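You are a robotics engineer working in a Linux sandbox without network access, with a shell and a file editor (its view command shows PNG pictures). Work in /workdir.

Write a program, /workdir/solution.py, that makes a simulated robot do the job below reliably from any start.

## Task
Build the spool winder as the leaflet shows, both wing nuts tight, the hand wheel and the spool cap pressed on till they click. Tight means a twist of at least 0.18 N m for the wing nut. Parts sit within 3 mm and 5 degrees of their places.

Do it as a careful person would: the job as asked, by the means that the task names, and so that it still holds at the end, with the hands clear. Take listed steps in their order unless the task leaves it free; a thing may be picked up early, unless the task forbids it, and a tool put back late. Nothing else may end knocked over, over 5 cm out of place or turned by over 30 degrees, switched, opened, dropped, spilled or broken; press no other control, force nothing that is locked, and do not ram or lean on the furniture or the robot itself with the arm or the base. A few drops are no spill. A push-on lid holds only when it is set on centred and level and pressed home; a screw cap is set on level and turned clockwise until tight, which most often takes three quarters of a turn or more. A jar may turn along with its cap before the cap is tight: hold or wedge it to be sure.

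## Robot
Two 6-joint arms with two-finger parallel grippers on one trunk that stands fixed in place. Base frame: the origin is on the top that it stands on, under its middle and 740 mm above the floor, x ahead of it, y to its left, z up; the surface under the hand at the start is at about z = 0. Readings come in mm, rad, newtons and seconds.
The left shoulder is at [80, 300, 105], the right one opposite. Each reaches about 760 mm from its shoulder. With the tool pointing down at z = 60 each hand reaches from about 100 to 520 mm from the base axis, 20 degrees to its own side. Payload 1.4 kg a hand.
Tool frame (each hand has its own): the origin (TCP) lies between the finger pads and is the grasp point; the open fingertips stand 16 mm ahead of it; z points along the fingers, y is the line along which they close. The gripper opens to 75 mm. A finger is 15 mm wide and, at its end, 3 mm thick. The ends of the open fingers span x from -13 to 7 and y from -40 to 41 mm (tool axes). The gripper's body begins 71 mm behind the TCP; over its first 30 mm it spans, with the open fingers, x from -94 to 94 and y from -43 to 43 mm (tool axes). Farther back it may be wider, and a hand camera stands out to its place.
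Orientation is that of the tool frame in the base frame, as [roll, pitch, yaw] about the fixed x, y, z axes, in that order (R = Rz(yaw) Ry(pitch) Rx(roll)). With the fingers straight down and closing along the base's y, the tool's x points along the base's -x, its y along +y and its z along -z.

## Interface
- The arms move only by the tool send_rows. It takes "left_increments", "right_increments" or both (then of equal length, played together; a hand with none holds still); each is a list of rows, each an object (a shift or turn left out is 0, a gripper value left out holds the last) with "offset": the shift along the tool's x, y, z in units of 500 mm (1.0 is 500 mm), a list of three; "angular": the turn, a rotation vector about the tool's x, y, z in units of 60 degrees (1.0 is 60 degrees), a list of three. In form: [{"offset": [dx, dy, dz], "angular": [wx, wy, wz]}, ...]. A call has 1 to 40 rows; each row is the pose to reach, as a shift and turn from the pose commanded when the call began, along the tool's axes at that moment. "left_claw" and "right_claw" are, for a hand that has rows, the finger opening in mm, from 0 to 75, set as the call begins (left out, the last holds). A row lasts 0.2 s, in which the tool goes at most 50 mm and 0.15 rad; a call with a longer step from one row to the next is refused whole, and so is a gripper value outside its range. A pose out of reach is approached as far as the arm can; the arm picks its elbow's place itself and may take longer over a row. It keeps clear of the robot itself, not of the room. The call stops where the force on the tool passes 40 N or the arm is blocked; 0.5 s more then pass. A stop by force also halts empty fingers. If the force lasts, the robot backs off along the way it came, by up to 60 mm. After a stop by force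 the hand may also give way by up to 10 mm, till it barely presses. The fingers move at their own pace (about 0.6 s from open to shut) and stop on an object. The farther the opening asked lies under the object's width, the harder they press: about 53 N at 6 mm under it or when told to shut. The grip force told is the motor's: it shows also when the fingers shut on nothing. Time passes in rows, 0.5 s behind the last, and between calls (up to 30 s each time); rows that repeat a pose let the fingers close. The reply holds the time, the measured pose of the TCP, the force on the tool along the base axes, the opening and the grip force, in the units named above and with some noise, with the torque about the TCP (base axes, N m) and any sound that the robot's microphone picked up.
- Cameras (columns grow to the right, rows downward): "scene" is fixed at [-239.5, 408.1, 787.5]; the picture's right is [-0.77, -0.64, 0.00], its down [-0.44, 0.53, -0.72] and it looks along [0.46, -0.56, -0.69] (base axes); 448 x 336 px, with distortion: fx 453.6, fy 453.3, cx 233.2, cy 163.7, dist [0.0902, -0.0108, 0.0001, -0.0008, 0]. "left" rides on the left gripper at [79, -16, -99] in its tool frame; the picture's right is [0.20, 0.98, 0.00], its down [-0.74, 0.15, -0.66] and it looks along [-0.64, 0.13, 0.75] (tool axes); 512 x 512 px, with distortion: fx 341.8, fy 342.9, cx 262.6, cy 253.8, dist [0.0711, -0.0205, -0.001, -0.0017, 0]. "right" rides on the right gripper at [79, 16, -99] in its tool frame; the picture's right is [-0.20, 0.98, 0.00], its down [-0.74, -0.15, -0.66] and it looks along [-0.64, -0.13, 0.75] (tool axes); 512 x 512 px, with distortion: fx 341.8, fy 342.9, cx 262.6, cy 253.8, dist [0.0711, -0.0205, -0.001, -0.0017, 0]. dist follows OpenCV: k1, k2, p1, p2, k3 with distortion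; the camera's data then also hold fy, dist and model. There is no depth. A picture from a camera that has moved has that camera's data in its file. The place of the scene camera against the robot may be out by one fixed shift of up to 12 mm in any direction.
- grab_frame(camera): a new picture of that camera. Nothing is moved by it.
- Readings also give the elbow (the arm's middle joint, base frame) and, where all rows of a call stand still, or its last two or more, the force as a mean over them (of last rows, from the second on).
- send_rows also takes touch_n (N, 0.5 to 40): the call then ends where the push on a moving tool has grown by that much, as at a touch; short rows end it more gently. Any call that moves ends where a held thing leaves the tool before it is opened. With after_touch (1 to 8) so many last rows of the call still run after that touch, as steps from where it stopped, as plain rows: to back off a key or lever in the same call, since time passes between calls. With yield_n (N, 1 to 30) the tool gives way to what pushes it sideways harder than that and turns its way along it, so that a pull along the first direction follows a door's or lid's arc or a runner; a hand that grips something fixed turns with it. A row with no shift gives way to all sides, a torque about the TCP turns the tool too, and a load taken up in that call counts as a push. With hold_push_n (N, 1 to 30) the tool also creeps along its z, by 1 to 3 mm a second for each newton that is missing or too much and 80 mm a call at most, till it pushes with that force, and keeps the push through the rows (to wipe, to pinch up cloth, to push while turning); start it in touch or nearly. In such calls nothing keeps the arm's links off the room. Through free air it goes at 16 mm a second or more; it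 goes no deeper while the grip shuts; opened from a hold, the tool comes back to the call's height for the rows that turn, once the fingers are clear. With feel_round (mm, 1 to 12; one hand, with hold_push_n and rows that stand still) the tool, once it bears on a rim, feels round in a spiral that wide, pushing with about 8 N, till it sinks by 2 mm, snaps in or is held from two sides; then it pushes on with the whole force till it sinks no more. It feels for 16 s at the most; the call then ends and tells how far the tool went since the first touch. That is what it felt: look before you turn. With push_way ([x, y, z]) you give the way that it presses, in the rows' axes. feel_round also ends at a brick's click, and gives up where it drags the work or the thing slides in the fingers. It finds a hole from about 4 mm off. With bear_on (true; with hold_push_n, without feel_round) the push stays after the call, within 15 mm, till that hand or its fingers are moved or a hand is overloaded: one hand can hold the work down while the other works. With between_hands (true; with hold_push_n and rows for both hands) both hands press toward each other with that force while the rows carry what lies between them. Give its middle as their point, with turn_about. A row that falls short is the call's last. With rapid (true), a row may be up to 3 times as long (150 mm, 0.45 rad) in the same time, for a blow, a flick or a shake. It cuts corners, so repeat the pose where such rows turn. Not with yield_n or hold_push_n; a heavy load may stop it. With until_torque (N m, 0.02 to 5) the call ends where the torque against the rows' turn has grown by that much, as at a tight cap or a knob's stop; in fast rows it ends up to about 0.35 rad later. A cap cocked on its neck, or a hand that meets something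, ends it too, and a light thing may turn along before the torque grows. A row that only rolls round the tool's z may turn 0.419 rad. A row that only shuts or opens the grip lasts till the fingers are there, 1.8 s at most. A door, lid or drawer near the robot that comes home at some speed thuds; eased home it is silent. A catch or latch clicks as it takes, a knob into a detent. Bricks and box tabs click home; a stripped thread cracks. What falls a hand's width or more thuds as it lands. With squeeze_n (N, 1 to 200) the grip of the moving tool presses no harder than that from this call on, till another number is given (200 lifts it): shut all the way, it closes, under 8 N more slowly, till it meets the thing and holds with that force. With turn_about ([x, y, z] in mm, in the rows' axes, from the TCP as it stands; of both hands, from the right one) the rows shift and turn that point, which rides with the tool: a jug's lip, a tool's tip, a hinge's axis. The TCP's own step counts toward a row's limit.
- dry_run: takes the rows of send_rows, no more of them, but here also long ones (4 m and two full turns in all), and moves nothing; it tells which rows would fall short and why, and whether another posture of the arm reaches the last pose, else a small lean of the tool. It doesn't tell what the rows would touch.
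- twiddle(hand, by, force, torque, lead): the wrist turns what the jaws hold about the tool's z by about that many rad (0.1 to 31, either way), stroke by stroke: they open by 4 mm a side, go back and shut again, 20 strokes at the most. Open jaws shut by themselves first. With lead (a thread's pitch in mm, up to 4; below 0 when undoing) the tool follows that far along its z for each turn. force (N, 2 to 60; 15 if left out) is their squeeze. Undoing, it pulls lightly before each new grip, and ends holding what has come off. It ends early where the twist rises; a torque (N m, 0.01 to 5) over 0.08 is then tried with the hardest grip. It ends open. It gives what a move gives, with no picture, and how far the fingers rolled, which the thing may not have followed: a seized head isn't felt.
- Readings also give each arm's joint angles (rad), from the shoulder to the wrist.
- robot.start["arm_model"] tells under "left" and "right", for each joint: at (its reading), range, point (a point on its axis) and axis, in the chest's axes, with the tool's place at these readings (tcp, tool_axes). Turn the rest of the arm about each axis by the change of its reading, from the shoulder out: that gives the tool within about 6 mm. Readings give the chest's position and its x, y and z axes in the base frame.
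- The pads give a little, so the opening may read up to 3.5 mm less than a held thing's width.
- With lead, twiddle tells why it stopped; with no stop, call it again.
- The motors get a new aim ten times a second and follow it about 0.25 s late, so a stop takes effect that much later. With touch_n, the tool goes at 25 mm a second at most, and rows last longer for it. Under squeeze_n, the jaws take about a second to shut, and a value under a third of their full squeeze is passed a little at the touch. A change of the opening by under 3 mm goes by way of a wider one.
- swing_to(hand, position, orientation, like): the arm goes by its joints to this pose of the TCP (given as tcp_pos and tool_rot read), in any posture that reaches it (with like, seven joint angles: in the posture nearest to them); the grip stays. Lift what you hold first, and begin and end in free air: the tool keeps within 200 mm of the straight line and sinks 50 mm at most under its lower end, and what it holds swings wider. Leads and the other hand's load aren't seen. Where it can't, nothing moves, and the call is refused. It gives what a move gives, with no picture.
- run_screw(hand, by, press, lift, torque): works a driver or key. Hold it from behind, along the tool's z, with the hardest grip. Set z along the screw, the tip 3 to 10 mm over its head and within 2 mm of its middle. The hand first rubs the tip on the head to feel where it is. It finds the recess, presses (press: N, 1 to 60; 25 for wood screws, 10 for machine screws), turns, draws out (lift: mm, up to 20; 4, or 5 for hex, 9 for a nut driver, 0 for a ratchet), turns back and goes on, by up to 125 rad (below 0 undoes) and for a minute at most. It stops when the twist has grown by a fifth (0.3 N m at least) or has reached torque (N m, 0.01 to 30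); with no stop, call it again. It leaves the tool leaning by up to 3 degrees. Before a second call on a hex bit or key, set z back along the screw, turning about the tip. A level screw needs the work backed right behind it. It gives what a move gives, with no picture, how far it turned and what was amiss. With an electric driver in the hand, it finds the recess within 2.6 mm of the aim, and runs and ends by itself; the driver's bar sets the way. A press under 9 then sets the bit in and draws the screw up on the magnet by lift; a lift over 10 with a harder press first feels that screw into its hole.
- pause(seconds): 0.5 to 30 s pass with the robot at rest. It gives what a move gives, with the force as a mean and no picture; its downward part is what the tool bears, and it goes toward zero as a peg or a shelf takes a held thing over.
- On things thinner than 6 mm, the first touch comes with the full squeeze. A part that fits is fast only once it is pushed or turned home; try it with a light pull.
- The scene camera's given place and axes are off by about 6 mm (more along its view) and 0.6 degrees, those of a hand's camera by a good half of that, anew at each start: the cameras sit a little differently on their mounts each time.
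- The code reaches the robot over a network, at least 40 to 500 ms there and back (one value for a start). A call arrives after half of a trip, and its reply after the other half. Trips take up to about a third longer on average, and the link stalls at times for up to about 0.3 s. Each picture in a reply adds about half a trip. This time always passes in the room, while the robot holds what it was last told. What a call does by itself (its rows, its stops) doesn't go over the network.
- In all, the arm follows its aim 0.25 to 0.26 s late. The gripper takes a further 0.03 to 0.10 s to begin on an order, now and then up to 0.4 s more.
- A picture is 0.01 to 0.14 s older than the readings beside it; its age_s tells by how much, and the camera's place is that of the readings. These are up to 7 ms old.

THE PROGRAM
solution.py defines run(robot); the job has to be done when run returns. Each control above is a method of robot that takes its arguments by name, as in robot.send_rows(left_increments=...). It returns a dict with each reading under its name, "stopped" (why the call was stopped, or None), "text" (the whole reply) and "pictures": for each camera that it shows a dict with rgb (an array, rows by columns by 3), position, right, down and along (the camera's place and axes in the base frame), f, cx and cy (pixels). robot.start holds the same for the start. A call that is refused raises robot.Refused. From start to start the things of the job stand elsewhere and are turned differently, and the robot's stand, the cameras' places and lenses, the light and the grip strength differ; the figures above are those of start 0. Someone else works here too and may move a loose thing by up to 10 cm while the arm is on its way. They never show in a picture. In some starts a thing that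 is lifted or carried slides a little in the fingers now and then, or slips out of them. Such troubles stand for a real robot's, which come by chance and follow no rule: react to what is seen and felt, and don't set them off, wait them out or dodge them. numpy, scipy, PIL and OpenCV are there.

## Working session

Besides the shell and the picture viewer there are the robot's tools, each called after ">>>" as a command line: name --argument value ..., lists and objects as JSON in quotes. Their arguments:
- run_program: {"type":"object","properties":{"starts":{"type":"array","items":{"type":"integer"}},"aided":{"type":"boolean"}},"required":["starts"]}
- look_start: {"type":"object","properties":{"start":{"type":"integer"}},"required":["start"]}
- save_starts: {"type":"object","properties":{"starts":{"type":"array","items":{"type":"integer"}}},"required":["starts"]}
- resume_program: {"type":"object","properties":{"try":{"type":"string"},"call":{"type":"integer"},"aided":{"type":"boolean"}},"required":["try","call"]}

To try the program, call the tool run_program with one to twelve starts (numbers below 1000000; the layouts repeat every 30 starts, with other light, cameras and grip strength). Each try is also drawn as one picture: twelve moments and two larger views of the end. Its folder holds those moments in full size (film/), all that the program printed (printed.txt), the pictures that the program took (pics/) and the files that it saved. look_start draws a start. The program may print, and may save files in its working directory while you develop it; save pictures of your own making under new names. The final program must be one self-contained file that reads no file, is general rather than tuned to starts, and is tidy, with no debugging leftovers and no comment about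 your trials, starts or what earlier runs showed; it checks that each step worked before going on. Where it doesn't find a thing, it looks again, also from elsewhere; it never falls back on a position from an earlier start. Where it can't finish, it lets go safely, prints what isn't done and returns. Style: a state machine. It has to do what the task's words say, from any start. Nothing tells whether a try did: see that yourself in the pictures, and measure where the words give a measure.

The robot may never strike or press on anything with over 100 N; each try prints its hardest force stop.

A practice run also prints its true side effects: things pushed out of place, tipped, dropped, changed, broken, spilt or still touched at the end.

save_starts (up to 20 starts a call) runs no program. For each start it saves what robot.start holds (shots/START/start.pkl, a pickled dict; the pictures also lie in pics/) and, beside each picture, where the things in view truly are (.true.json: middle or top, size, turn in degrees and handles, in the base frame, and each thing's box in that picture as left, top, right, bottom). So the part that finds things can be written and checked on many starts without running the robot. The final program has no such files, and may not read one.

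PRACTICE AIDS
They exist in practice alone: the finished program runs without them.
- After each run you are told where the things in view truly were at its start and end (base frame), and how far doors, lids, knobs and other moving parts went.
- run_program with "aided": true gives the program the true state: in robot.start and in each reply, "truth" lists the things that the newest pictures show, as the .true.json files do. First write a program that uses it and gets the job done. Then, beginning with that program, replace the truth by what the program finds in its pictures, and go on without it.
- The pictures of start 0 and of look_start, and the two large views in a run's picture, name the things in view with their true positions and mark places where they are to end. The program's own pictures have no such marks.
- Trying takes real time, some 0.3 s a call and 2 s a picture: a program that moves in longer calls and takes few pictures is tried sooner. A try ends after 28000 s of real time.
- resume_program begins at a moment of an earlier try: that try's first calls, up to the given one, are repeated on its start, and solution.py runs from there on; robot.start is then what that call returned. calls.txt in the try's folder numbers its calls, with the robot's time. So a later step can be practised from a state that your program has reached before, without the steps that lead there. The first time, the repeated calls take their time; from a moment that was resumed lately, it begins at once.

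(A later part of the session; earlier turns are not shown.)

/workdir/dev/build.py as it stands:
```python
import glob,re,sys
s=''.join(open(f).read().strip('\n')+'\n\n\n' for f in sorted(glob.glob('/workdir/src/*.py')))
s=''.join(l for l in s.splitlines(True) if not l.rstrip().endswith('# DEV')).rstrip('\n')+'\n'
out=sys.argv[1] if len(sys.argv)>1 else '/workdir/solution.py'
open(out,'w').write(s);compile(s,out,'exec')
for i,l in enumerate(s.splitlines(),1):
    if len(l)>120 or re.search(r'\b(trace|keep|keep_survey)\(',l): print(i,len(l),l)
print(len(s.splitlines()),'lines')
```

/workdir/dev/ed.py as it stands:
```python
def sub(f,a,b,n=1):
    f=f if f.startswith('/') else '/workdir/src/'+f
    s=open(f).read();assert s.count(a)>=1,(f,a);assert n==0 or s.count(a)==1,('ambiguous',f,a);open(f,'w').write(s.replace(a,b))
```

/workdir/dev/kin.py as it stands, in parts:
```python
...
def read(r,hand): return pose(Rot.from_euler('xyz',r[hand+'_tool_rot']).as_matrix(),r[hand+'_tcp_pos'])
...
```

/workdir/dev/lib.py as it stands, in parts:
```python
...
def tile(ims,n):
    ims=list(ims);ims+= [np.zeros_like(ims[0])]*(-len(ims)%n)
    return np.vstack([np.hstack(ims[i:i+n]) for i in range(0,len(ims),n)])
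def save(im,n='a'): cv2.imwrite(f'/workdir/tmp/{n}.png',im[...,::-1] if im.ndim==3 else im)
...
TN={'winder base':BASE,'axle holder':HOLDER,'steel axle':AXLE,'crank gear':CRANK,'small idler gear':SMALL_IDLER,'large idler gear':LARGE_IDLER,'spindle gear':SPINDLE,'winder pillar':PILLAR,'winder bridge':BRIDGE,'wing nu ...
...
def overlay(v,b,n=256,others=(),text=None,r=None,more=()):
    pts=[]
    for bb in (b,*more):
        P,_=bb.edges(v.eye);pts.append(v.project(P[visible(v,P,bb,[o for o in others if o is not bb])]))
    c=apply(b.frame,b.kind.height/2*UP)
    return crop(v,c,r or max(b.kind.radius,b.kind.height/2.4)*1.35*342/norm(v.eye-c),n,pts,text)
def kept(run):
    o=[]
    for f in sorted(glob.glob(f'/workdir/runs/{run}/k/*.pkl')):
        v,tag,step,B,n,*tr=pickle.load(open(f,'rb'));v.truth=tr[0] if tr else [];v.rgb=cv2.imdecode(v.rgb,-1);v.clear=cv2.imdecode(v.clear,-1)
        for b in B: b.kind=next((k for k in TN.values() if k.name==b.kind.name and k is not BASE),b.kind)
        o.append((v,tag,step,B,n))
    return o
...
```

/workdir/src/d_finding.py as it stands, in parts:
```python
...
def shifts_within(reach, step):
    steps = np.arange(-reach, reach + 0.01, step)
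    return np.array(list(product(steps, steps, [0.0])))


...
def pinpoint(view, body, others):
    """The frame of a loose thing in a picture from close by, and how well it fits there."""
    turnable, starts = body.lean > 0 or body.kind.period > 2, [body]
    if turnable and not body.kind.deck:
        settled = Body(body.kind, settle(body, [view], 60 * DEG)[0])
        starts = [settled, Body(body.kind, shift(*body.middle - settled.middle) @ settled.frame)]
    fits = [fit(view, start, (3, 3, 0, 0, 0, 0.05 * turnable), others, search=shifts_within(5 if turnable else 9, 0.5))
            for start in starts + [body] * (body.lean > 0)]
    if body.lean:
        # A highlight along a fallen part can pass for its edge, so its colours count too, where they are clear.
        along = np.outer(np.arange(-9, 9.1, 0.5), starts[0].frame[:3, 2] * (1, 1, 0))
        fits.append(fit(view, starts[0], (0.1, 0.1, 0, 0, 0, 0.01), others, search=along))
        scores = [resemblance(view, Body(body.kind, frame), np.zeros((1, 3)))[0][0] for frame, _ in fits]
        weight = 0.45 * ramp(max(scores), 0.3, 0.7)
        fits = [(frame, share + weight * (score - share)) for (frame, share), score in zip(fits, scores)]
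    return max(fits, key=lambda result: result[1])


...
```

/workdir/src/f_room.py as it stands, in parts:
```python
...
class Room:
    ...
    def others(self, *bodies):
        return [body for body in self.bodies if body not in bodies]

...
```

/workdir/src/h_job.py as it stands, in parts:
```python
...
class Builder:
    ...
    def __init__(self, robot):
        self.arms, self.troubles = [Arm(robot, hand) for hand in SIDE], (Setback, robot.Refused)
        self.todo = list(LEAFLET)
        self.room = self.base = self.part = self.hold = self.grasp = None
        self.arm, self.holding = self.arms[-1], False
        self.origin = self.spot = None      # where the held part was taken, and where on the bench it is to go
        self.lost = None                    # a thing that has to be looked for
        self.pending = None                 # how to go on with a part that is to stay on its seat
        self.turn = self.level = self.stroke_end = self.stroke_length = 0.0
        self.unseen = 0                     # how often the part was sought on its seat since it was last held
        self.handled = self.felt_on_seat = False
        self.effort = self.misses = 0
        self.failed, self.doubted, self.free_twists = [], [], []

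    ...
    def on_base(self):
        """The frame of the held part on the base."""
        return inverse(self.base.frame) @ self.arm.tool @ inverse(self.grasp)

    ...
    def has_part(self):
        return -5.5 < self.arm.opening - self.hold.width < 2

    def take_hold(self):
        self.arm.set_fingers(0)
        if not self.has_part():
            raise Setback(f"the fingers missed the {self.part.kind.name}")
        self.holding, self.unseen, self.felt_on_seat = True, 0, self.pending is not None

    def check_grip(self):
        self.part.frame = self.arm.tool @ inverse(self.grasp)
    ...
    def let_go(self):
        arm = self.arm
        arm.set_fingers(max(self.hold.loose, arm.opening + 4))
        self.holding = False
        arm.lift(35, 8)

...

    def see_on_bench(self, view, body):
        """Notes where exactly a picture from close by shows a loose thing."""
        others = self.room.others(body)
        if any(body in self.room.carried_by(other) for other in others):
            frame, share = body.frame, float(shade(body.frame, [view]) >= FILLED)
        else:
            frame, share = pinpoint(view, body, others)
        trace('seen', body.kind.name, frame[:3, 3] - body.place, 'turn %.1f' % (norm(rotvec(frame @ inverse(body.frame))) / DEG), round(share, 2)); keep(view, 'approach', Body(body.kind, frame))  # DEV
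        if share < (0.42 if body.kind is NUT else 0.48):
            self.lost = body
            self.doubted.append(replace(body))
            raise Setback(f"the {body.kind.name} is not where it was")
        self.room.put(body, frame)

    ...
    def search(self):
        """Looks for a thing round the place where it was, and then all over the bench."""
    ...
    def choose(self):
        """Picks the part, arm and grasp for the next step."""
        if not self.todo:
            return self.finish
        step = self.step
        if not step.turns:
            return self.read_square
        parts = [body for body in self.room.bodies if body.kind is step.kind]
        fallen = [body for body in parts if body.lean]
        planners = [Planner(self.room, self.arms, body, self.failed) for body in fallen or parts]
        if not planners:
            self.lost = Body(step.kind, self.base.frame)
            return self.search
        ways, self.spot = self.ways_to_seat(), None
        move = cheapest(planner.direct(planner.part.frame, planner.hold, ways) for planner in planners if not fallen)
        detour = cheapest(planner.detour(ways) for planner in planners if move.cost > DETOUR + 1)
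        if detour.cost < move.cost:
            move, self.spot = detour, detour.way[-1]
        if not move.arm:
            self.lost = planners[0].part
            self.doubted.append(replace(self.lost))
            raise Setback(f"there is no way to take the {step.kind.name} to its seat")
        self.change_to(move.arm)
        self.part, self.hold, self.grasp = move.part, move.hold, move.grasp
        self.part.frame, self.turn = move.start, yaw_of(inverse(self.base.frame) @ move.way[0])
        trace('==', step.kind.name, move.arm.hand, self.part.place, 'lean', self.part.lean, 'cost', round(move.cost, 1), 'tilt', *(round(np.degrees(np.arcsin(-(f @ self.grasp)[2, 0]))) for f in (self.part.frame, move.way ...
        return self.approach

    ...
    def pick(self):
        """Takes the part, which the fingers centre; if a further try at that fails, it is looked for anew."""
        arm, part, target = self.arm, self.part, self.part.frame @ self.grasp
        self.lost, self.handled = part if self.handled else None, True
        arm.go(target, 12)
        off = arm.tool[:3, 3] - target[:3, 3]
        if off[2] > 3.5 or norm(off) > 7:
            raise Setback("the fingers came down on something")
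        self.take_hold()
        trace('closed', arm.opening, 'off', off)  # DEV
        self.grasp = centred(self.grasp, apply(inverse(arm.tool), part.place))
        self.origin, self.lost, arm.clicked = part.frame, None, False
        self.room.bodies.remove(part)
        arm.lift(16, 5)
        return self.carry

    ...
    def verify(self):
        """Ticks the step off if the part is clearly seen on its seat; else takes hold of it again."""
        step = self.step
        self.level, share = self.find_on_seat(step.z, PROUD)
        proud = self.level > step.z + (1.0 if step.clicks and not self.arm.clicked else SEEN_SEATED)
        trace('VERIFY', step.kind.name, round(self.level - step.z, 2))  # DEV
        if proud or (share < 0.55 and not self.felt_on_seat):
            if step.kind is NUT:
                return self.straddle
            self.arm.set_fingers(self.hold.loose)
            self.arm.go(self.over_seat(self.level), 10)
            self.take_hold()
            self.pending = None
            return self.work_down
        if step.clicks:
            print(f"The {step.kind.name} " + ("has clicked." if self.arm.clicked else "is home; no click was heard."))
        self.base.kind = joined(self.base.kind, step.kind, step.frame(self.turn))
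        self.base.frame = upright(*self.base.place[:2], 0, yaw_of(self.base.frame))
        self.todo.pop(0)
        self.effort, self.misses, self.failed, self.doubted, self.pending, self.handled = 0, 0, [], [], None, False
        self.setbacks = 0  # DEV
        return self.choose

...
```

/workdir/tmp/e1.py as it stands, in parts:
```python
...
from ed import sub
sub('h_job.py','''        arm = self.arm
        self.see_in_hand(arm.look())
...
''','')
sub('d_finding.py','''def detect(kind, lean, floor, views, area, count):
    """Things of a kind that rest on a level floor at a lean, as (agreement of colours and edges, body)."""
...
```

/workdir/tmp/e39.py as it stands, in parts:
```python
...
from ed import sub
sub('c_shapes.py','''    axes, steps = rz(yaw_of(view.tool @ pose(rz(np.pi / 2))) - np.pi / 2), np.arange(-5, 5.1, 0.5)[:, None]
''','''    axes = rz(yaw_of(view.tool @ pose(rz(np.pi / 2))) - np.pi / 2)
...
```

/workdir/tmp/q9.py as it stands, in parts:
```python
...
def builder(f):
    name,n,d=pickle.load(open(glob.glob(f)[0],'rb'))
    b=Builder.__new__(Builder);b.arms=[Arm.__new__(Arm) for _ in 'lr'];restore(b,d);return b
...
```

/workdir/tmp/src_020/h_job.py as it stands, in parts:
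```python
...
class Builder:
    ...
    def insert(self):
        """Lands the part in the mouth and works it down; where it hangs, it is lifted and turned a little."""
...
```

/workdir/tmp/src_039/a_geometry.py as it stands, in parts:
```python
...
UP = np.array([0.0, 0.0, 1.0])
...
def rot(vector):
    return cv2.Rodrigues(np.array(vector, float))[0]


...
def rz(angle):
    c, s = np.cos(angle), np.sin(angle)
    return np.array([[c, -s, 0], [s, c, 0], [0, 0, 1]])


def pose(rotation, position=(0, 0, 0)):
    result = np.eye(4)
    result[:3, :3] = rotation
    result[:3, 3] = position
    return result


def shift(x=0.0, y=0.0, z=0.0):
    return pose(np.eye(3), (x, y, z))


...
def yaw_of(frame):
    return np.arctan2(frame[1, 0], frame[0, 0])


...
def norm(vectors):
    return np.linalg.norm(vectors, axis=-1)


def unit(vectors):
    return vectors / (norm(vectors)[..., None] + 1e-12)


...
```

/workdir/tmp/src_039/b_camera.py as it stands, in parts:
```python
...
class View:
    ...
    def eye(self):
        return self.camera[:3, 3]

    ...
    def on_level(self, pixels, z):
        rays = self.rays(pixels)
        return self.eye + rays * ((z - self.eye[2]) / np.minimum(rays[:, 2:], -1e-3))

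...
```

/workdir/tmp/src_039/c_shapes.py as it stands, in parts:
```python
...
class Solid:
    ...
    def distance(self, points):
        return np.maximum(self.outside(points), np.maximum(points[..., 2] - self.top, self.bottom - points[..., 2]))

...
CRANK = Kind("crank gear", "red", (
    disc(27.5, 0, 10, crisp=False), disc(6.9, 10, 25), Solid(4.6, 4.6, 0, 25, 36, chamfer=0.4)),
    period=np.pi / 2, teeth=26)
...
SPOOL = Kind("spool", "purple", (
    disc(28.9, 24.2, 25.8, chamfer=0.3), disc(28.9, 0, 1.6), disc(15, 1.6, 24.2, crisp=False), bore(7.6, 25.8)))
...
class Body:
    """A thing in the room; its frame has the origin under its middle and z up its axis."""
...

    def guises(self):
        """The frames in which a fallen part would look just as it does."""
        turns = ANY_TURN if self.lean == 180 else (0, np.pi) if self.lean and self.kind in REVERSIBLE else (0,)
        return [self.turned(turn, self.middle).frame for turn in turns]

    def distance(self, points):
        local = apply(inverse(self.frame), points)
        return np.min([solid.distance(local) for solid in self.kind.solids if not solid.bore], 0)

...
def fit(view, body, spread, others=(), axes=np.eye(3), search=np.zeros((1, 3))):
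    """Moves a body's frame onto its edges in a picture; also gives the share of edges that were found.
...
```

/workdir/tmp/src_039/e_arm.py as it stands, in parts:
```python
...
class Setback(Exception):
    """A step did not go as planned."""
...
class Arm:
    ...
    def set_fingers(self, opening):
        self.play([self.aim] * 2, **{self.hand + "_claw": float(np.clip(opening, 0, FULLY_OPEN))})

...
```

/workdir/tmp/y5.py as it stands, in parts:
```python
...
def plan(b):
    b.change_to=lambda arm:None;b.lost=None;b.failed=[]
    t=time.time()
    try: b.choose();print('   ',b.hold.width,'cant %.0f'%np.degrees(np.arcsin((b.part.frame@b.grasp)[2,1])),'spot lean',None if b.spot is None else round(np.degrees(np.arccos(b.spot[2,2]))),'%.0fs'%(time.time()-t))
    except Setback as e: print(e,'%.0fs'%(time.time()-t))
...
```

```bash
cd /workdir && grep -n "felt_on_seat\|doubted" src/*.py && cat > tmp/e2.py <<'EOF'
import sys;sys.path.insert(0,'dev')
from ed import sub
sub('h_job.py','''        self.handled = self.felt_on_seat = False
''','''        self.proof = np.inf                 # share of its edges that shows it on its seat without feeling for it
        self.handled = False
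''')
sub('h_job.py','''        self.arm.set_fingers(0)
        if not self.has_part():
            raise Setback(f"the fingers missed the {self.part.kind.name}")
        self.holding, self.unseen, self.felt_on_seat = True, 0, self.pending is not None
''','''        self.arm.set_fingers(0)
        if not self.has_part():
            self.proof = np.inf
            raise Setback(f"the fingers missed the {self.part.kind.name}")
        self.holding, self.unseen, self.proof = True, 0, 0 if self.pending else 0.55
''')
sub('h_job.py','''        if proud or (share < 0.55 and not self.felt_on_seat):''','''        if proud or share < self.proof:''')
sub('h_job.py','''        self.holding = False
        if norm(self.on_base()[:2, 3] - (self.step.x, self.step.y)) < 6:''','''        self.holding, self.proof = False, np.inf
        if norm(self.on_base()[:2, 3] - (self.step.x, self.step.y)) < 6:''')
sub('h_job.py','''    def see_on_bench(self, view, body):''','''    def mistrust(self, body):
        """Has a thing looked for anew; a place that keeps failing is left out of that search."""
        self.lost = body
        self.doubted.append(replace(body))

    def see_on_bench(self, view, body):''')
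sub('h_job.py','''            self.lost = body
            self.doubted.append(replace(body))
''','''            self.mistrust(body)
''')
sub('h_job.py','''            self.lost = planners[0].part
            self.doubted.append(replace(self.lost))
''','''            self.mistrust(planners[0].part)
''')
sub('h_job.py','''        self.lost, self.handled = part if self.handled else None, True
''','''        if self.handled:
            self.mistrust(part)
        self.handled = True
''')
sub('h_job.py','''        self.origin, self.lost, arm.clicked = part.frame, None, False''','''        self.origin, self.lost, self.doubted, arm.clicked = part.frame, None, [], False''')
sub('c_shapes.py','''    def guises(self):''','''    def propped(self, decks):
        """A round part as it must lean if, seen from above, it reaches over the edge of a plate."""
        foot, deck = self.kind.solids[0], min(decks, key=lambda deck: deck.distance(self.place + UP))
        gaps = deck.distance(self.place + UP + np.eye(3))
        if self.lean or self.floor or not 0 < gaps[2] < foot.corner - 2:
            return self
        away = unit(gaps - gaps[2])
        axes = rot(np.arcsin(min(deck.kind.deck / (gaps[2] + foot.corner - 3), 0.6)) * np.cross(UP, away))
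        frame = pose(axes, self.place + foot.corner * away) @ shift(*-self.place - foot.corner * away) @ self.frame
        return Body(self.kind, shift(*(self.middle - Body(self.kind, frame).middle)[:2]) @ frame)

    def guises(self):''')
EOF
python3 tmp/e2.py; cat > tmp/w5.py <<'EOF'
import sys;sys.path.insert(0,'tmp')
from q9 import *
ims=[]
for run,cp,kind,calls in (('040_start151','*recover_c219*',CRANK,range(219,300)),('040_start165','*recover_c779*',SPOOL,range(779,820))):
    b=builder(f'runs/{run}/cp_{cp}');room=b.room;part=[x for x in room.bodies if x.kind is kind][0]
    decks=[x for x in room.bodies if x.kind.deck];p=part.propped(decks)
    print(part.place,b.base.distance(part.place+UP),p.middle,np.degrees(np.arccos(p.frame[2,2])))
    for v,tag,step,B,n in kept(run):
        if tag=='approach' and n in calls:
            t=[t for t in v.truth if TN.get(t['name']) is kind][0]
            f0,s0=pinpoint(v,part,room.others(part));f,s=pinpoint(v,p,room.others(part));print(n,t['centre'],t['tilt'],'flat',round(s0,2),'propped',round(s,2),Body(kind,f).middle)
            ims.append(overlay(v,Body(kind,f),300,text='%d %.2f'%(n,s),r=110))
save(tile(ims,5))
EOF
python3 tmp/w5.py
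```

```text
src/f_room.py:87:    def find(self, lost, views, area, doubted, handled, doubt):
src/f_room.py:93:                if all(norm(body.place - axle.place) > 3 for body in others + doubted):
src/f_room.py:111:        return take_stock(views, [lost.kind], alike + ROBOT_PARTS + doubted, likely, floors, leans_of(lost.kind))
src/h_job.py:37:        self.handled = self.felt_on_seat = False
src/h_job.py:39:        self.failed, self.doubted, self.free_twists = [], [], []
src/h_job.py:80:        self.holding, self.unseen, self.felt_on_seat = True, 0, self.pending is not None
src/h_job.py:137:            self.doubted.append(replace(body))
src/h_job.py:270:            for found in room.find(lost, views, area, self.doubted[-3:-1], self.handled, 0.12 * (area is near)):
src/h_job.py:276:        self.doubted = []
src/h_job.py:300:            self.doubted.append(replace(self.lost))
src/h_job.py:462:        if proud or (share < 0.55 and not self.felt_on_seat):
src/h_job.py:475:        self.effort, self.misses, self.failed, self.doubted, self.pending, self.handled = 0, 0, [], [], None, False
[374.83  83.38   0.  ] 18.265833235166397 [374.83  83.38  26.01] 19.108320422249623
225 [372.0, 83.0, 27.0] 24 flat 0.52 propped 0.67 [373.86  83.39  26.01]
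255 [376.0, 78.0, 26.0] 21 flat 0.45 propped 0.64 [378.61  77.22  26.01]
284 [376.0, 78.0, 26.0] 21 flat 0.21 propped 0.22 [376.86  92.45  26.01]
[ 407.23 -134.23    0.  ] 28.153384284364066 [ 407.23 -134.23   12.9 ] 0.0
784 [403.0, -134.0, 21.0] 17 flat 0.3 propped 0.3 [ 407.69 -134.77   12.9 ]
813 [403.0, -134.0, 21.0] 17 flat 0.27 propped 0.27 [ 411.12 -142.25   12.9 ]
```

View /workdir/tmp/a.png

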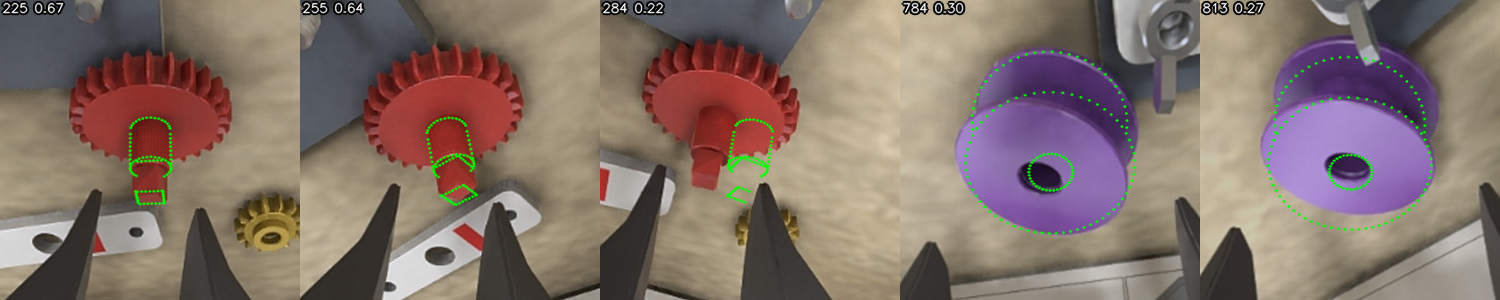

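```bash
cd /workdir && python3 - <<'EOF'
import sys,re;sys.path.insert(0,'dev')
from ed import sub
s=open('src/c_shapes.py').read();a=s.index('    def propped');b=s.index('    def guises')
open('src/c_shapes.py','w').write(s[:a]+'''    def stances(self, others):
        """The body as it is; but a wide round part next to a plate may stand flat or lean on its edge."""
        foot, place = self.kind.solids[0].corner, self.middle * (1, 1, 0)
        for other in others:
            gaps = other.distance(place + UP + np.eye(3))
            if other.kind.deck and foot > 12 and 0 < gaps[2] < foot + 3 and not self.lean and not self.floor:
                flat, rise = rz(yaw_of(self.frame)), min(other.kind.deck / (gaps[2] + foot - 7), 0.6)
                axes = rot(np.arcsin(rise) * np.cross(UP, unit(gaps - gaps[2]))) @ flat
                leaning = pose(axes, place + foot * rise * UP - axes[:, 2] * (1, 1, 0) * self.kind.height / 2)
                return [Body(self.kind, pose(flat, place)), Body(self.kind, leaning)]
        return [self]

'''+s[b:])
sub('h_job.py','''            frame, share = pinpoint(view, body, others)
''','''            frame, share = max((pinpoint(view, stance, others) for stance in body.stances(others)),
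                               key=lambda result: result[1])
''')
EOF
cat > tmp/w5.py <<'EOF'
import sys;sys.path.insert(0,'tmp')
from y5 import *
ims=[]
for run,cp,kind,n0 in (('040_start151','*recover_c219*',CRANK,225),('040_start151','*recover_c249*',CRANK,255),('040_start151','*recover_c278*',CRANK,284),('040_start165','*recover_c779*',SPOOL,784),('040_start165','*recover_c808*',SPOOL,813)):
    b=builder(f'runs/{run}/cp_{cp}');room=b.room;part=[x for x in room.bodies if x.kind is kind][0]
    for v,tag,step,B,n in kept(run):
        if tag=='approach' and n==n0:
            t=[t for t in v.truth if TN.get(t['name']) is kind][0]
            try: b.see_on_bench(v,part)
            except Setback as e: print(e)
            print(n,t['centre'],t['tilt'],'mine',part.middle,np.degrees(np.arccos(part.frame[2,2])),part.floor,part.lean)
            ims.append(overlay(v,part,300,text='%d'%n,r=110));plan(b)
save(tile(ims,5))
EOF
python3 tmp/w5.py; grep -n "def yaw_of" -A4 src/a_geometry.py
```

```text
seen crank gear [-7.17 -0.42  9.93] turn 21.2 0.57
225 [372.0, 83.0, 27.0] 24 mine [374.15  83.39  26.72] 21.169719299878082 0.0 0
== crank gear left [367.66  82.96   9.93] lean 0 cost 1.1 tilt 0 18 turn 75 
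    14 cant -12 spot lean None 0s
seen crank gear [-6.27 -0.05  9.32] turn 19.8 0.73
255 [376.0, 78.0, 26.0] 21 mine [377.25  77.88  26.25] 19.8077101556743 0.0 0
== crank gear left [371.15  77.88   9.32] lean 0 cost 1.1 tilt 1 18 turn 75 
    14 cant -10 spot lean None 0s
seen crank gear [-3.96  1.94  9.92] turn 21.1 0.7
284 [376.0, 78.0, 26.0] 21 mine [377.45  78.37  26.71] 21.143294347511986 0.0 0
== crank gear left [370.96  78.37   9.92] lean 0 cost 1.3 tilt -1 18 turn 75 
    14 cant -10 spot lean None 0s
seen spool [-5.27  3.25  8.08] turn 16.2 0.45
the spool is not where it was
784 [403.0, -134.0, 21.0] 17 mine [ 407.23 -134.23   12.9 ] 0.0 0.0 0
== spool right [ 407.23 -134.23    0.  ] lean 0 cost 0.2 tilt 10 10 turn 135 
    58 cant 0 spot lean None 0s
seen spool [-6.91  2.28  8.02] turn 16.1 0.45
the spool is not where it was
813 [403.0, -134.0, 21.0] 17 mine [ 407.33 -134.63   12.9 ] 0.0 0.0 0
== spool right [ 407.33 -134.63    0.  ] lean 0 cost 0.2 tilt 10 10 turn 135 
    58 cant 0 spot lean None 0s
75:def yaw_of(frame):
76-    return np.arctan2(frame[1, 0], frame[0, 0])
77-
78-
79-def wrap(angle, period=2 * np.pi):
```

View /workdir/tmp/a.png

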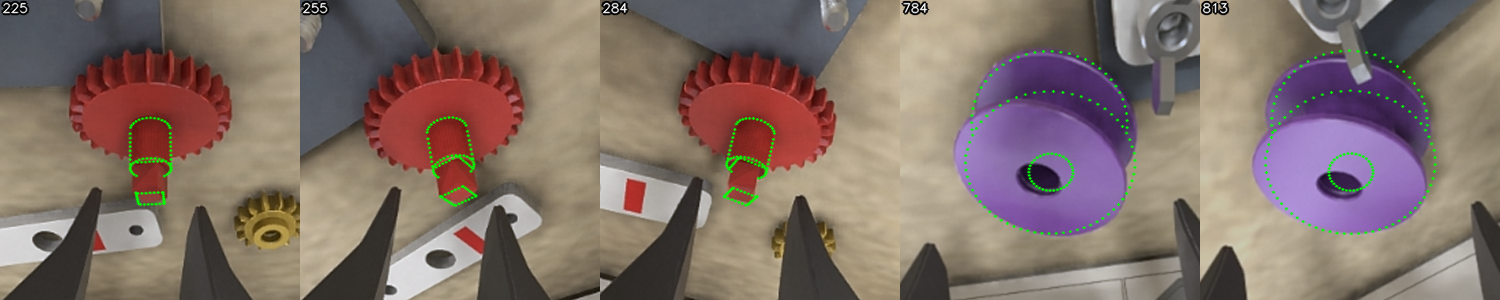

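```bash
cd /workdir && python3 - <<'EOF'
import sys,re;sys.path.insert(0,'dev')
from ed import sub
sub('d_finding.py','''    fits = [fit(view, start, (3, 3, 0, 0, 0, 0.05 * turnable), others, search=shifts_within(5 if turnable else 9, 0.5))
''','''    propped = not body.lean and body.frame[2, 2] < 0.999
    spread = (3, 3, *np.multiply(propped, (0.5, 0.03, 0.03)), 0.05 * turnable)
    fits = [fit(view, start, spread, others, search=shifts_within(5 if turnable else 9, 0.5))
''')
EOF
python3 tmp/w5.py; grep -n -A14 "DROP wing nut" runs/040_start172/out.txt | cut -c1-150;  grep -n -A24 "DROP bridge" runs/040_start176/out.txt | cut -c1-150
```

```text
seen crank gear [-8.16 -0.35 10.07] turn 23.2 0.62
225 [372.0, 83.0, 27.0] 24 mine [373.76  83.44  26.61] 23.214463199316615 0.0 0
== crank gear left [366.67  83.02  10.07] lean 0 cost 1.4 tilt -2 18 turn 75 
    14 cant -13 spot lean None 0s
seen crank gear [-6.67  0.03  9.37] turn 21.1 0.72
255 [376.0, 78.0, 26.0] 21 mine [377.22  77.88  26.17] 21.08635525242077 0.0 0
== crank gear left [370.74  77.96   9.37] lean 0 cost 1.3 tilt -1 18 turn 75 
    14 cant -10 spot lean None 0s
seen crank gear [-3.83  1.84  9.76] turn 21.1 0.7
284 [376.0, 78.0, 26.0] 21 mine [377.56  78.4   26.55] 21.09812113533024 0.0 0
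== crank gear left [371.08  78.27   9.76] lean 0 cost 1.3 tilt 0 18 turn 75 
    14 cant -11 spot lean None 0s
seen spool [-5.09  3.27  8.11] turn 16.3 0.46
the spool is not where it was
784 [403.0, -134.0, 21.0] 17 mine [ 407.23 -134.23   12.9 ] 0.0 0.0 0
== spool right [ 407.23 -134.23    0.  ] lean 0 cost 0.2 tilt 10 10 turn 135 
    58 cant 0 spot lean None 0s
seen spool [-5.46  2.67  7.54] turn 15.9 0.54
813 [403.0, -134.0, 21.0] 17 mine [ 403.42 -135.13   19.94] 15.90363889398836 0.0 0
== spool right [ 401.87 -131.96    7.54] lean 0 cost 0.2 tilt 7 10 turn 120 
    58 cant 16 spot lean None 0s
257: 442   731 DROP wing nut 15 20 [ 347.04 -302.39  103.66]
258- 444   733 SETBACK carry staged drop
259- 449   739    base [-0.11  1.3  -0.29] yaw 0.14 z -0.26 0.85
260- 449   739    on seat [ 0.   -0.   -1.84] 0.42
261- 449   739 VERIFY wing nut -1.84
262- 449   739 == collar right [ 431.  -472.5    0. ] lean 0 cost 0.6 tilt 10 10 turn 45 
263- 453   746 seen collar [ 1.44 -1.11 -0.  ] turn 0.0 0.88
264- 455   751 closed 34.3 off [ 0.15  0.18 -0.95]
265- 458   756    in hand [0.41 0.02 0.14] [-0.01 -0.23  0.  ] 0.76
266- 458   756       TRUE [-1.68  0.12 48.1 ] yaw 82.0 tilt 0 | mine [ 0.35 -0.23 48.39]
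267- 458   756    base [-0.42 -1.   -0.01] yaw 0.08 z -0.27 0.91
268- 460   759    base [-0.11 -0.6   0.04] yaw -0.12 z -0.24 0.89
269- 460   759    miss [0.26 0.96 0.  ] gap 3.64
270- 462   762    base [ 0.28  0.31 -0.02] yaw 0.10 z -0.26 0.9
271- 462   762    miss [-0.62 -0.04 -0.  ] gap 3.47
220: 370   599 DROP bridge 9 10 [ 229.6  -333.43   98.66]
221- 372   602 SETBACK carry staged drop
222- 377   608    base [-0.35 -0.06 -0.06] yaw 0.21 z -0.06 0.44
223- 377   608 SETBACK verify the base is not where it was
224- 399   649       hit base 0 [ 210.97 -334.     40.35] 0.33 109
225- 399   649 found base [ 210.97 -334.      0.  ] lean 0 moved [-0.82 -0.82  0.  ]
226- 404   663    base [ 0.28 -0.07 -0.08] yaw -0.14 z -0.09 0.44
227- 404   663 SETBACK verify the base is not where it was
228- 426   705       hit base 0 [ 210.15 -333.82   40.35] 0.33 108
229- 426   705 found base [ 210.15 -333.82    0.  ] lean 0 moved [-0.82  0.18  0.  ]
230- 431   719    base [ 1.17 -0.58 -0.12] yaw 0.09 z -0.13 0.47
231- 431   719    on seat [-0.01 -0.08 11.99] 0.21
232- 431   719       TRUE [-3.31 -0.06  5.  ] yaw 0.0 tilt 13 | mine [-0.01 -0.08 11.99]
233- 431   719 SETBACK verify the bridge is not on its seat
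234- 440   735    base [ 0.04  0.26 -0.02] yaw 0.01 z -0.15 0.43
235- 440   735 SETBACK verify the base is not where it was
236- 462   776       hit base 0 [ 210.51 -334.25   40.35] 0.31 109
237- 462   776 found base [ 210.51 -334.25    0.  ] lean 0 moved [-0.82  0.18  0.13]
238- 467   790    base [ 0.8  -0.06 -0.23] yaw -0.11 z -0.24 0.47
239- 467   790    on seat [-0.01 -0.15 11.61] 0.32
240- 467   790       TRUE [-3.31 -0.06  5.  ] yaw 0.0 tilt 13 | mine [-0.01 -0.15 11.61]
241- 467   790 SETBACK verify the bridge is not on its seat
242- 476   805    base [-0.11 -0.13  0.1 ] yaw -0.08 z -0.14 0.45
243- 476   805    on seat [-0.03 -0.13 11.26] 0.22
244- 476   805       TRUE [-3.31 -0.06  5.  ] yaw 0.0 tilt 13 | mine [-0.03 -0.13 11.26]
```

View /workdir/tmp/a.png

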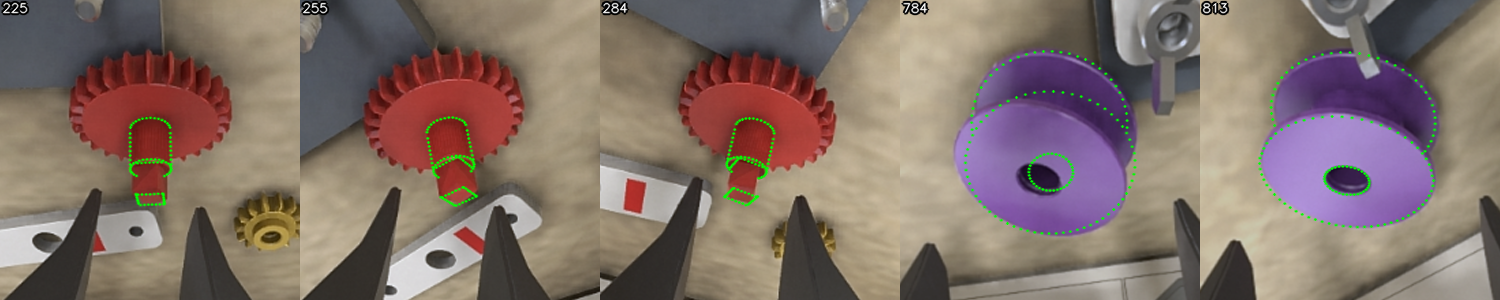

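```bash
cd /workdir && python3 dev/build.py && cp solution.py tmp/sol_041.py && cp -r src tmp/src_041 && python3 - <<'EOF'
import ast,builtins,sys,symtable
src=open('solution.py').read();ns={};exec(compile(src,'solution.py','exec'),ns)
def walk(t):
    for s in t.get_symbols():
        if s.is_global() and s.get_name() not in ns and not hasattr(builtins,s.get_name()): print('undefined',t.get_name(),s.get_name())
    for c in t.get_children(): walk(c)
walk(symtable.symtable(src,'s','exec'))
import re
names=[n.name for n in ast.walk(ast.parse(src)) if isinstance(n,(ast.FunctionDef,ast.ClassDef))]+[k for k in ns if k.isupper()]
print('unused',[n for n in names if len(re.findall(r'\b'+n+r'\b',src))<2])
print([s%30 for s in (20010,21001,22022,23013,24006,25028,26019,27013,28012,29005,30026,31018)])
EOF
grep -n "trace\|keep(\|DEV\|open(" solution.py
```

```text
2329 lines
undefined top hand
undefined top side
unused ['on_level']
[0, 1, 2, 3, 6, 8, 9, 13, 22, 25, 26, 28]
```

```bash
cd /workdir && grep -n "on_level" -B1 -A8 src/*.py; grep -n "for hand, side" src/*.py; sed -n 1,60p solution.py
```

```text
src/b_camera.py-66-
src/b_camera.py:67:    def on_level(self, pixels, z):
src/b_camera.py-68-        rays = self.rays(pixels)
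src/b_camera.py-69-        return self.eye + rays * ((z - self.eye[2]) / np.minimum(rays[:, 2:], -1e-3))
src/b_camera.py-70-
src/b_camera.py-71-    def sees(self, pixels):
src/b_camera.py-72-        return sample(self.clear, pixels, cv2.INTER_NEAREST) > 0
src/b_camera.py-73-
src/b_camera.py-74-    def light(self):
src/b_camera.py-75-        """The balanced picture in linear light, in which blur does not shift edges."""
src/a_geometry.py:98:ROOT = {hand: np.array([60.0, 300.0 * side, 0.0]) for hand, side in SIDE.items()}
"""Builds the spool winder of the leaflet with two soft arms and their hand cameras.

The arms first calibrate themselves on the grain of the bench. Each part is then
found, picked up, measured in the fingers, lined up with its seat and pressed home.
Lengths are in mm, angles in rad, forces in N; poses are 4 x 4 matrices.
"""
import re
from contextlib import suppress
from dataclasses import dataclass, replace
from functools import cached_property, lru_cache
from itertools import islice, product

import cv2
import numpy as np
from scipy.spatial.transform import Rotation

# ---------------------------------------------------------------- geometry

UP = np.array([0.0, 0.0, 1.0])
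DOWN = np.diag([-1.0, 1.0, -1.0])
DEG = np.pi / 180
ANY_TURN = tuple(np.arange(-180, 180, 15) * DEG)


def rot(vector):
    return cv2.Rodrigues(np.array(vector, float))[0]


def rotvec(matrix):
    return Rotation.from_matrix(matrix[:3, :3]).as_rotvec()


def rx(angle):
    c, s = np.cos(angle), np.sin(angle)
    return np.array([[1, 0, 0], [0, c, -s], [0, s, c]])


def ry(angle):
    c, s = np.cos(angle), np.sin(angle)
    return np.array([[c, 0, s], [0, 1, 0], [-s, 0, c]])


def rz(angle):
    c, s = np.cos(angle), np.sin(angle)
    return np.array([[c, -s, 0], [s, c, 0], [0, 0, 1]])


def pose(rotation, position=(0, 0, 0)):
    result = np.eye(4)
    result[:3, :3] = rotation
    result[:3, 3] = position
    return result


def shift(x=0.0, y=0.0, z=0.0):
    return pose(np.eye(3), (x, y, z))


def upright(x, y, z=0.0, yaw=0.0):
    return pose(rz(yaw), (x, y, z))
```

```bash
cd /workdir && python3 - <<'EOF'
import sys;sys.path.insert(0,'dev')
from ed import sub
sub('b_camera.py','''    def on_level(self, pixels, z):
        rays = self.rays(pixels)
        return self.eye + rays * ((z - self.eye[2]) / np.minimum(rays[:, 2:], -1e-3))

''','')
EOF
grep -n "\.rays(" src/*.py; cat src/b_camera.py | sed -n 1,298p
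```

```text
# ---------------------------------------------------------------- cameras

CAMERA_MOUNT = {"left": pose(rot(np.radians([-34.334, -27.963, 74.698])), (79, -16.3, -99)),
                "right": pose(rot(np.radians([-29.511, -36.227, 96.821])), (79, 16.3, -99))}
FULLY_OPEN = 75.0
# Straight stretches of a finger's outline (tool axes, y from its pad) and how many points to use on each.
FINGER_EDGES = [((-8.2, -0.4, 13), (-43.2, 1.8, -25), 16), ((5.4, 4.45, 7), (5.55, 8.5, -15), 10),
                ((5.65, 13.4, -25), (5.6, 21.8, -45), 8), ((-3, 0, 16), (3, 0, 16), 3),
                ((5.2, 0.5, 16), (5.6, 1.5, 16), 2)]
FINGER_OUTLINE = np.array([(5.5, 0, 16), (5.5, 2.8, 16), (5.5, 4.5, 7), (5.5, 8.5, -14), (5.5, 15.5, -30),
                           (5.5, 22, -45), (5.5, 30, -62), (5.5, 30, -75), (-30, 3, -68), (-62, 3, -45),
                           (-43, 1.8, -25), (-24, 0.5, -4), (-5.5, -0.5, 16)])
PALM_ROW = 405
BENCH_COLOUR = np.array([0.80, 0.74, 0.625], np.float32)


def sample(image, pixels, how=cv2.INTER_LINEAR):
    """Image values at pixel places of any shape; zero outside the image."""
    flat = np.asarray(pixels, np.float32).reshape(-1, 2)
    rows = np.resize(flat, (len(flat) // 512 + 1, 512, 2))
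    values = cv2.remap(image, rows, None, how).reshape((-1,) + image.shape[2:])
    return values[:len(flat)].reshape(pixels.shape[:-1] + image.shape[2:])


class View:
    """One picture of a hand camera, with the place it was taken from."""

    def __init__(self, picture, hand, q, opening):
        self.rgb, self.hand, self.q, self.opening = np.asarray(picture["rgb"], np.uint8), hand, q, opening
        self.focal = np.array([picture["f"], picture.get("fy", picture["f"])])
        self.middle = np.array([picture["cx"], picture["cy"]])
        self.distortion = np.array(picture.get("dist", np.zeros(5)), float)
        self.tool = self.camera = self.clear = self.gain = None

    def locate(self, model):
        """Takes the camera's place and colour balance from the arm model and masks the fingers."""
        self.tool, self.gain = model.tool(self.q), model.gain
        self.camera = self.tool @ model.camera_mount
        fingers = np.zeros(self.rgb.shape[:2], np.uint8)
        for side in (1, -1):
            outline = (FINGER_OUTLINE + (0, self.opening / 2, 0)) * (1, side, 1)
            cv2.fillPoly(fingers, [self.project(apply(self.tool, outline)).round().astype(np.int32)], 1)
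        fingers[PALM_ROW:] = fingers[0] = fingers[:, 0] = fingers[:, -1] = 1
        self.clear = 1 - cv2.dilate(fingers, np.ones((7, 7), np.uint8))
        return self

    @property
    def eye(self):
        return self.camera[:3, 3]

    def project(self, points):
        local = (np.asarray(points) - self.eye) @ self.camera[:3, :3]
        depth = np.maximum(local[..., 2], 1e-3)
        x, y = np.clip(local[..., 0] / depth, -1.3, 1.3), np.clip(local[..., 1] / depth, -1.3, 1.3)
        k1, k2, p1, p2 = self.distortion[:4]
        r2 = x * x + y * y
        scale = 1 + k1 * r2 + k2 * r2 * r2
        bent = np.stack([x * scale + 2 * p1 * x * y + p2 * (r2 + 2 * x * x),
                         y * scale + p1 * (r2 + 2 * y * y) + 2 * p2 * x * y], -1)
        return bent * self.focal + self.middle

    def rays(self, pixels):
        bent = (np.array(pixels, float).reshape(-1, 1, 2) - self.middle) / self.focal
        straight = cv2.undistortPoints(bent, np.eye(3), self.distortion).reshape(-1, 2)
        return np.c_[straight, np.ones(len(straight))] @ self.camera[:3, :3].T

    def sees(self, pixels):
        return sample(self.clear, pixels, cv2.INTER_NEAREST) > 0

    def light(self):
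        """The balanced picture in linear light, in which blur does not shift edges."""
        return self.colours() ** 2

    def colours(self):
        """The picture, balanced so that white is about (1, 1, 1)."""
        return self.rgb * self.gain


def edge_profiles(image, pixels, normals, reach):
    """Contrast along each normal, at every half pixel from just beyond -reach to just beyond reach."""
    along = normals[:, None, ::-1] * (1, -1)
    scan = pixels[:, None] + np.arange(-reach - 1, reach + 1.01, 0.5)[:, None] * normals[:, None]
    profile = sample(image, np.array([scan - along, scan, scan + along])).mean(0)
    return norm((profile[:, 2:] - profile[:, :-2]) / (profile.mean(1, keepdims=True) + 0.03))


def find_edges(image, pixels, normals, reach):
    """Offset along each normal of the strongest nearby step in the image, and its contrast."""
    slope = edge_profiles(image, pixels, normals, reach)
    steps = np.arange(-reach, reach + 0.01, 0.5)
    peaks = slope[:, 1:-1] * (slope[:, 1:-1] >= np.maximum(slope[:, :-2], slope[:, 2:]))
    best = np.argmax(peaks * (1 - 0.4 * (steps / reach) ** 2), 1)
    before, peak, after = (slope[np.arange(len(best)), best + i] for i in range(3))
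    fraction = np.clip(0.5 * (before - after) / np.minimum(before - 2 * peak + after, -1e-6), -1, 1)
    return steps[best] + 0.5 * fraction, peaks[np.arange(len(best)), best]


def edge_normals(view, points, tangents):
    pixels = view.project(points)
    return pixels, unit(view.project(points + 0.05 * tangents) - pixels)[:, ::-1] * (-1, 1)


# ---------------------------------------------------------------- self-calibration

# Spread of the unknowns of one arm: joint offsets, camera mount, foot of the arm.
MODEL_SPREAD = np.array([0.04] * 6 + [2.4, 2.4, 4.5, 0.004, 0.004, 0.004] + [12, 3, 3, 0.02, 0.02, 1e-6])
PLAY_SPREAD = np.array([2.3, 0.7, 0.7, 2.0, 1.5, 1.5]) * 1e-3


class ArmModel:
    """Maps motor angles to where the tool and its camera really are, and back."""

    def __init__(self, hand, errors=np.zeros(len(MODEL_SPREAD)), gain=None):
        self.hand, self.errors, self.gain = hand, errors, gain
        self.camera_mount = CAMERA_MOUNT[hand] @ twist(errors[6:12])
        self.foot = shift(*ROOT[hand]) @ twist(errors[12:]) @ shift(*-ROOT[hand])

    def tool(self, q):
        return self.foot @ forward(self.hand, q + self.errors[:6] + sag(self.hand, q))

    def camera(self, q):
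        return self.tool(q) @ self.camera_mount

    def joints(self, tool):
        q = backward(self.hand, inverse(self.foot) @ tool)
        return None if q is None else q - self.errors[:6] - sag(self.hand, q - self.errors[:6])


def bench_gain(views):
    """Channel gains that give the bench, which fills most pictures, its usual colour."""
    pixels = np.concatenate([view.rgb[:200:4, ::4].reshape(-1, 3) for view in views]) + 1.0
    wood = pixels[pixels[:, 0] > 1.15 * pixels[:, 2]]
    return (BENCH_COLOUR / np.median(wood, 0)).astype(np.float32)


def finger_evidence(views):
    """Normal equations for the camera mount, from the outline of the open fingers."""
    view = views[0]
    image = np.mean([v.rgb for v in views], 0, dtype=np.float32)
    points, tangents = [], []
    for side, (start, end, count) in product((1, -1), FINGER_EDGES):
        start, end = (np.array([start, end]) + (0, view.opening / 2, 0)) * (1, side, 1)
        points.extend(start + (end - start) * (i + 0.5) / count for i in range(count))
        tangents.extend([unit(end - start)] * count)

    def seen_as(errors):
        return view.camera @ inverse(CAMERA_MOUNT[view.hand] @ twist(errors))

    errors = np.zeros(6)
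    for reach in (32, 24, 12, 5, 3, 2):
        frame = seen_as(errors)
        pixels, normals = edge_normals(view, apply(frame, points), tangents @ frame[:3, :3].T)
        offset, _ = find_edges(image, pixels, normals, reach)
        slopes = np.array([((view.project(apply(seen_as(errors + 1e-5 * e), points)) - pixels) * normals).sum(1)
                           for e in np.eye(6)]) / 1e-5
        weight = 1 / (1 + (4 * offset / reach) ** 2) / 0.6 ** 2
        matrix, vector = (slopes * weight) @ slopes.T, slopes @ (weight * (offset + errors @ slopes))
        errors = np.linalg.solve(matrix + np.diag(MODEL_SPREAD[6:12] ** -2), vector)
    return matrix, vector


def grain_features(view):
    """Keypoints of the wood grain: places on the bench, camera rays and descriptors."""
    half = 260
    corner = view.eye[:2] + 200 * view.camera[:2, 2] - half
    coarse = np.arange(1.5, 2 * half, 4)
    ground = np.dstack(np.meshgrid(corner[0] + coarse, corner[1] + coarse, 0.0))
    size = (2 * half, 2 * half)
    pixels = cv2.resize(view.project(ground).astype(np.float32), size)
    near = cv2.resize(norm(ground - view.eye), size) < 2 * view.eye[2]
    colours = view.colours()
    tint = -np.diff(np.log(cv2.GaussianBlur(colours, (0, 0), 1.2) / BENCH_COLOUR + 0.02), axis=2)
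    wood = sample(view.clear * (norm(tint) < 0.14), pixels, cv2.INTER_NEAREST) * near
    wood = cv2.erode(wood, np.ones((5, 5), np.uint8))
    grey = np.log(sample(colours.mean(2), pixels) + 0.02) * wood
    mean = cv2.GaussianBlur(grey, (0, 0), 8) / (cv2.GaussianBlur(wood.astype(np.float32), (0, 0), 8) + 1e-4)
    grain = np.clip(128 + 1200 * (grey - mean) * wood, 0, 255).astype(np.uint8)
    inner = cv2.erode(wood, np.ones((11, 11), np.uint8))
    x, y, width, height = cv2.boundingRect(wood)
    if min(width, height) < 30:
        return None
    detector = cv2.SIFT_create(1000, sigma=2.0, enable_precise_upscale=True)
    keys, descriptors = detector.detectAndCompute(grain[y:y + height, x:x + width], inner[y:y + height, x:x + width])
    if len(keys) < 20:
        return None
    places = corner + (x, y) + np.array([key.pt for key in keys])
    return places, apply(inverse(view.camera), np.c_[places, np.zeros(len(places))]), descriptors


def grain_matches(first, second):
    """Pairs of camera rays that meet the same spot of the bench."""
    (places_a, rays_a, looks_a), (places_b, rays_b, looks_b) = first, second
    if norm(places_a.mean(0) - places_b.mean(0)) > 380:
        return None
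    a, b = places_a.astype(np.float32), places_b.astype(np.float32)
    near = (a * a).sum(1)[:, None] + (b * b).sum(1) - 2 * a @ b.T < 110 ** 2
    unlike = 2 * 512 ** 2 - 2 * (looks_a @ looks_b.T) * near
    rows, partner = np.arange(len(a)), unlike.argmin(1)
    best = unlike[rows, partner]
    unlike[rows, partner] = np.inf
    good = np.flatnonzero((best < 0.6 * unlike.min(1)) & (best < 1e5))
    if len(good) < 12:
        return None
    mapping, agree = cv2.findHomography(a[good], b[partner[good]], cv2.RANSAC, 1.5, maxIters=300)
    if mapping is None or agree.sum() < 12:
        return None
    good = good[agree.ravel() > 0]
    good = good[np.linspace(0, len(good) - 1, min(len(good), 25)).astype(int)]
    return rays_a[good], rays_b[partner[good]]


def transfer_error(camera_a, camera_b, rays_a, rays_b):
    """Miss, in camera b, of the bench spots that camera a sees, and its slope by both camera poses."""
    rays = rays_a @ camera_a[:3, :3].T
    reach = -rays * (camera_a[2, 3] / rays[:, 2:])
    slide = np.dstack([np.broadcast_to(np.eye(2), (len(rays), 2, 2)), -rays[:, :2] / rays[:, 2:]])
    spot_slope = np.dstack([slide, np.cross(reach[:, None], slide)])
    sight = camera_a[:3, 3] + reach - camera_b[:3, 3]
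    local = sight @ camera_b[:3, :3]
    seen = local[:, :2] / local[:, 2:]
    lens = (camera_b[:3, :2].T - seen[:, :, None] * camera_b[:3, 2]) / local[:, 2, None, None]
    slope = np.dstack([lens[:, :, :2] @ spot_slope, -lens, -np.cross(sight[:, None], lens)])
    return (seen - rays_b[:, :2] / rays_b[:, 2:]).ravel(), slope.reshape(-1, 12)


def model_slope(model, place, q):
    """Shift and turn of a place on the arm for a unit of each unknown."""
    frame, columns = place(model, q), []
    for nudge in 1e-6 * np.eye(len(model.errors)):
        moved = place(ArmModel(model.hand, model.errors + nudge), q)
        turn = moved[:3, :3] @ frame[:3, :3].T
        columns.append(np.r_[moved[:3, 3] - frame[:3, 3], turn[2, 1], turn[0, 2], turn[1, 0]])
    return np.array(columns).T / 1e-6


def home_evidence(hand):
    """Normal equations which say that straight ahead of its foot the tool is where it is read."""
    model, home = ArmModel(hand), pose(DOWN, ROOT[hand] + (330, 0, 100))
    q = backward(hand, home)
    slope = model_slope(model, ArmModel.tool, q)[:2]
    return slope.T @ slope, slope.T @ (home - model.tool(q))[:2, 3]


def calibrate(views):
    """Arm models under which all pictures agree on the bench; also the median miss in pixels."""
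    size = len(MODEL_SPREAD)
    span = {hand: slice(i * size, (i + 1) * size) for i, hand in enumerate(SIDE)}
    play = [slice(2 * size + 6 * i, 2 * size + 6 * i + 6) for i in range(len(views))]
    prior = np.diag(np.r_[MODEL_SPREAD, MODEL_SPREAD, np.tile(PLAY_SPREAD, len(views))] ** -2)
    pull, gains = np.zeros(len(prior)), {}
    for hand in SIDE:
        own = [view for view in views if view.hand == hand]
        gains[hand] = bench_gain(own)
        own[0].locate(ArmModel(hand))
        mount = slice(span[hand].start + 6, span[hand].start + 12)
        for part, (matrix, vector) in ((mount, finger_evidence(own)), (span[hand], home_evidence(hand))):
            prior[part, part] += matrix
            pull[part] += vector

    def models_for(unknowns):
        return {hand: ArmModel(hand, unknowns[span[hand]], gains[hand]) for hand in SIDE}

    unknowns = np.linalg.solve(prior, pull)
    models = models_for(unknowns)
    features = [grain_features(view.locate(models[view.hand])) for view in views]
    pairs = {(i, j): grain_matches(features[i], features[j])
             for i in range(len(views)) for j in range(i) if features[i] and features[j]}
    pairs = {key: rays for key, rays in pairs.items() if rays}
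    focal, slopes, misses = views[0].focal[0], np.zeros((len(views), 6, len(prior))), []
    for tolerance in (20, 7, 2.5, 1.0, 0.7, 0.7):
        cameras = [models[view.hand].camera(view.q + unknowns[play[i]]) for i, view in enumerate(views)]
        if tolerance > 5:
            for i, view in enumerate(views):
                slopes[i, :, span[view.hand]] = model_slope(models[view.hand], ArmModel.camera, view.q)
                slopes[i, :, play[i]] = slopes[i, :, span[view.hand]][:, :6]
        matrix, vector, misses = prior.copy(), pull - prior @ unknowns, [np.inf]
        for (i, j), (rays_i, rays_j) in pairs.items():
            there, slope_there = transfer_error(cameras[i], cameras[j], rays_i, rays_j)
            back, slope_back = transfer_error(cameras[j], cameras[i], rays_j, rays_i)
            miss = focal * np.r_[there, back]
            slope = focal * np.vstack([slope_there, np.roll(slope_back, 6, 1)])
            weight = 4 / (1 + (miss / tolerance) ** 2)
            chain = np.vstack([slopes[i], slopes[j]])
            matrix += chain.T @ ((slope.T * weight) @ slope) @ chain
            vector -= chain.T @ (slope.T @ (weight * miss))
            misses.extend(np.abs(miss))
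        unknowns = unknowns + np.linalg.solve(matrix, vector)
        models = models_for(unknowns)
    for i, view in enumerate(views):
        view.q = view.q + unknowns[play[i]]
        view.locate(models[view.hand])
    return models, np.median(misses)
```

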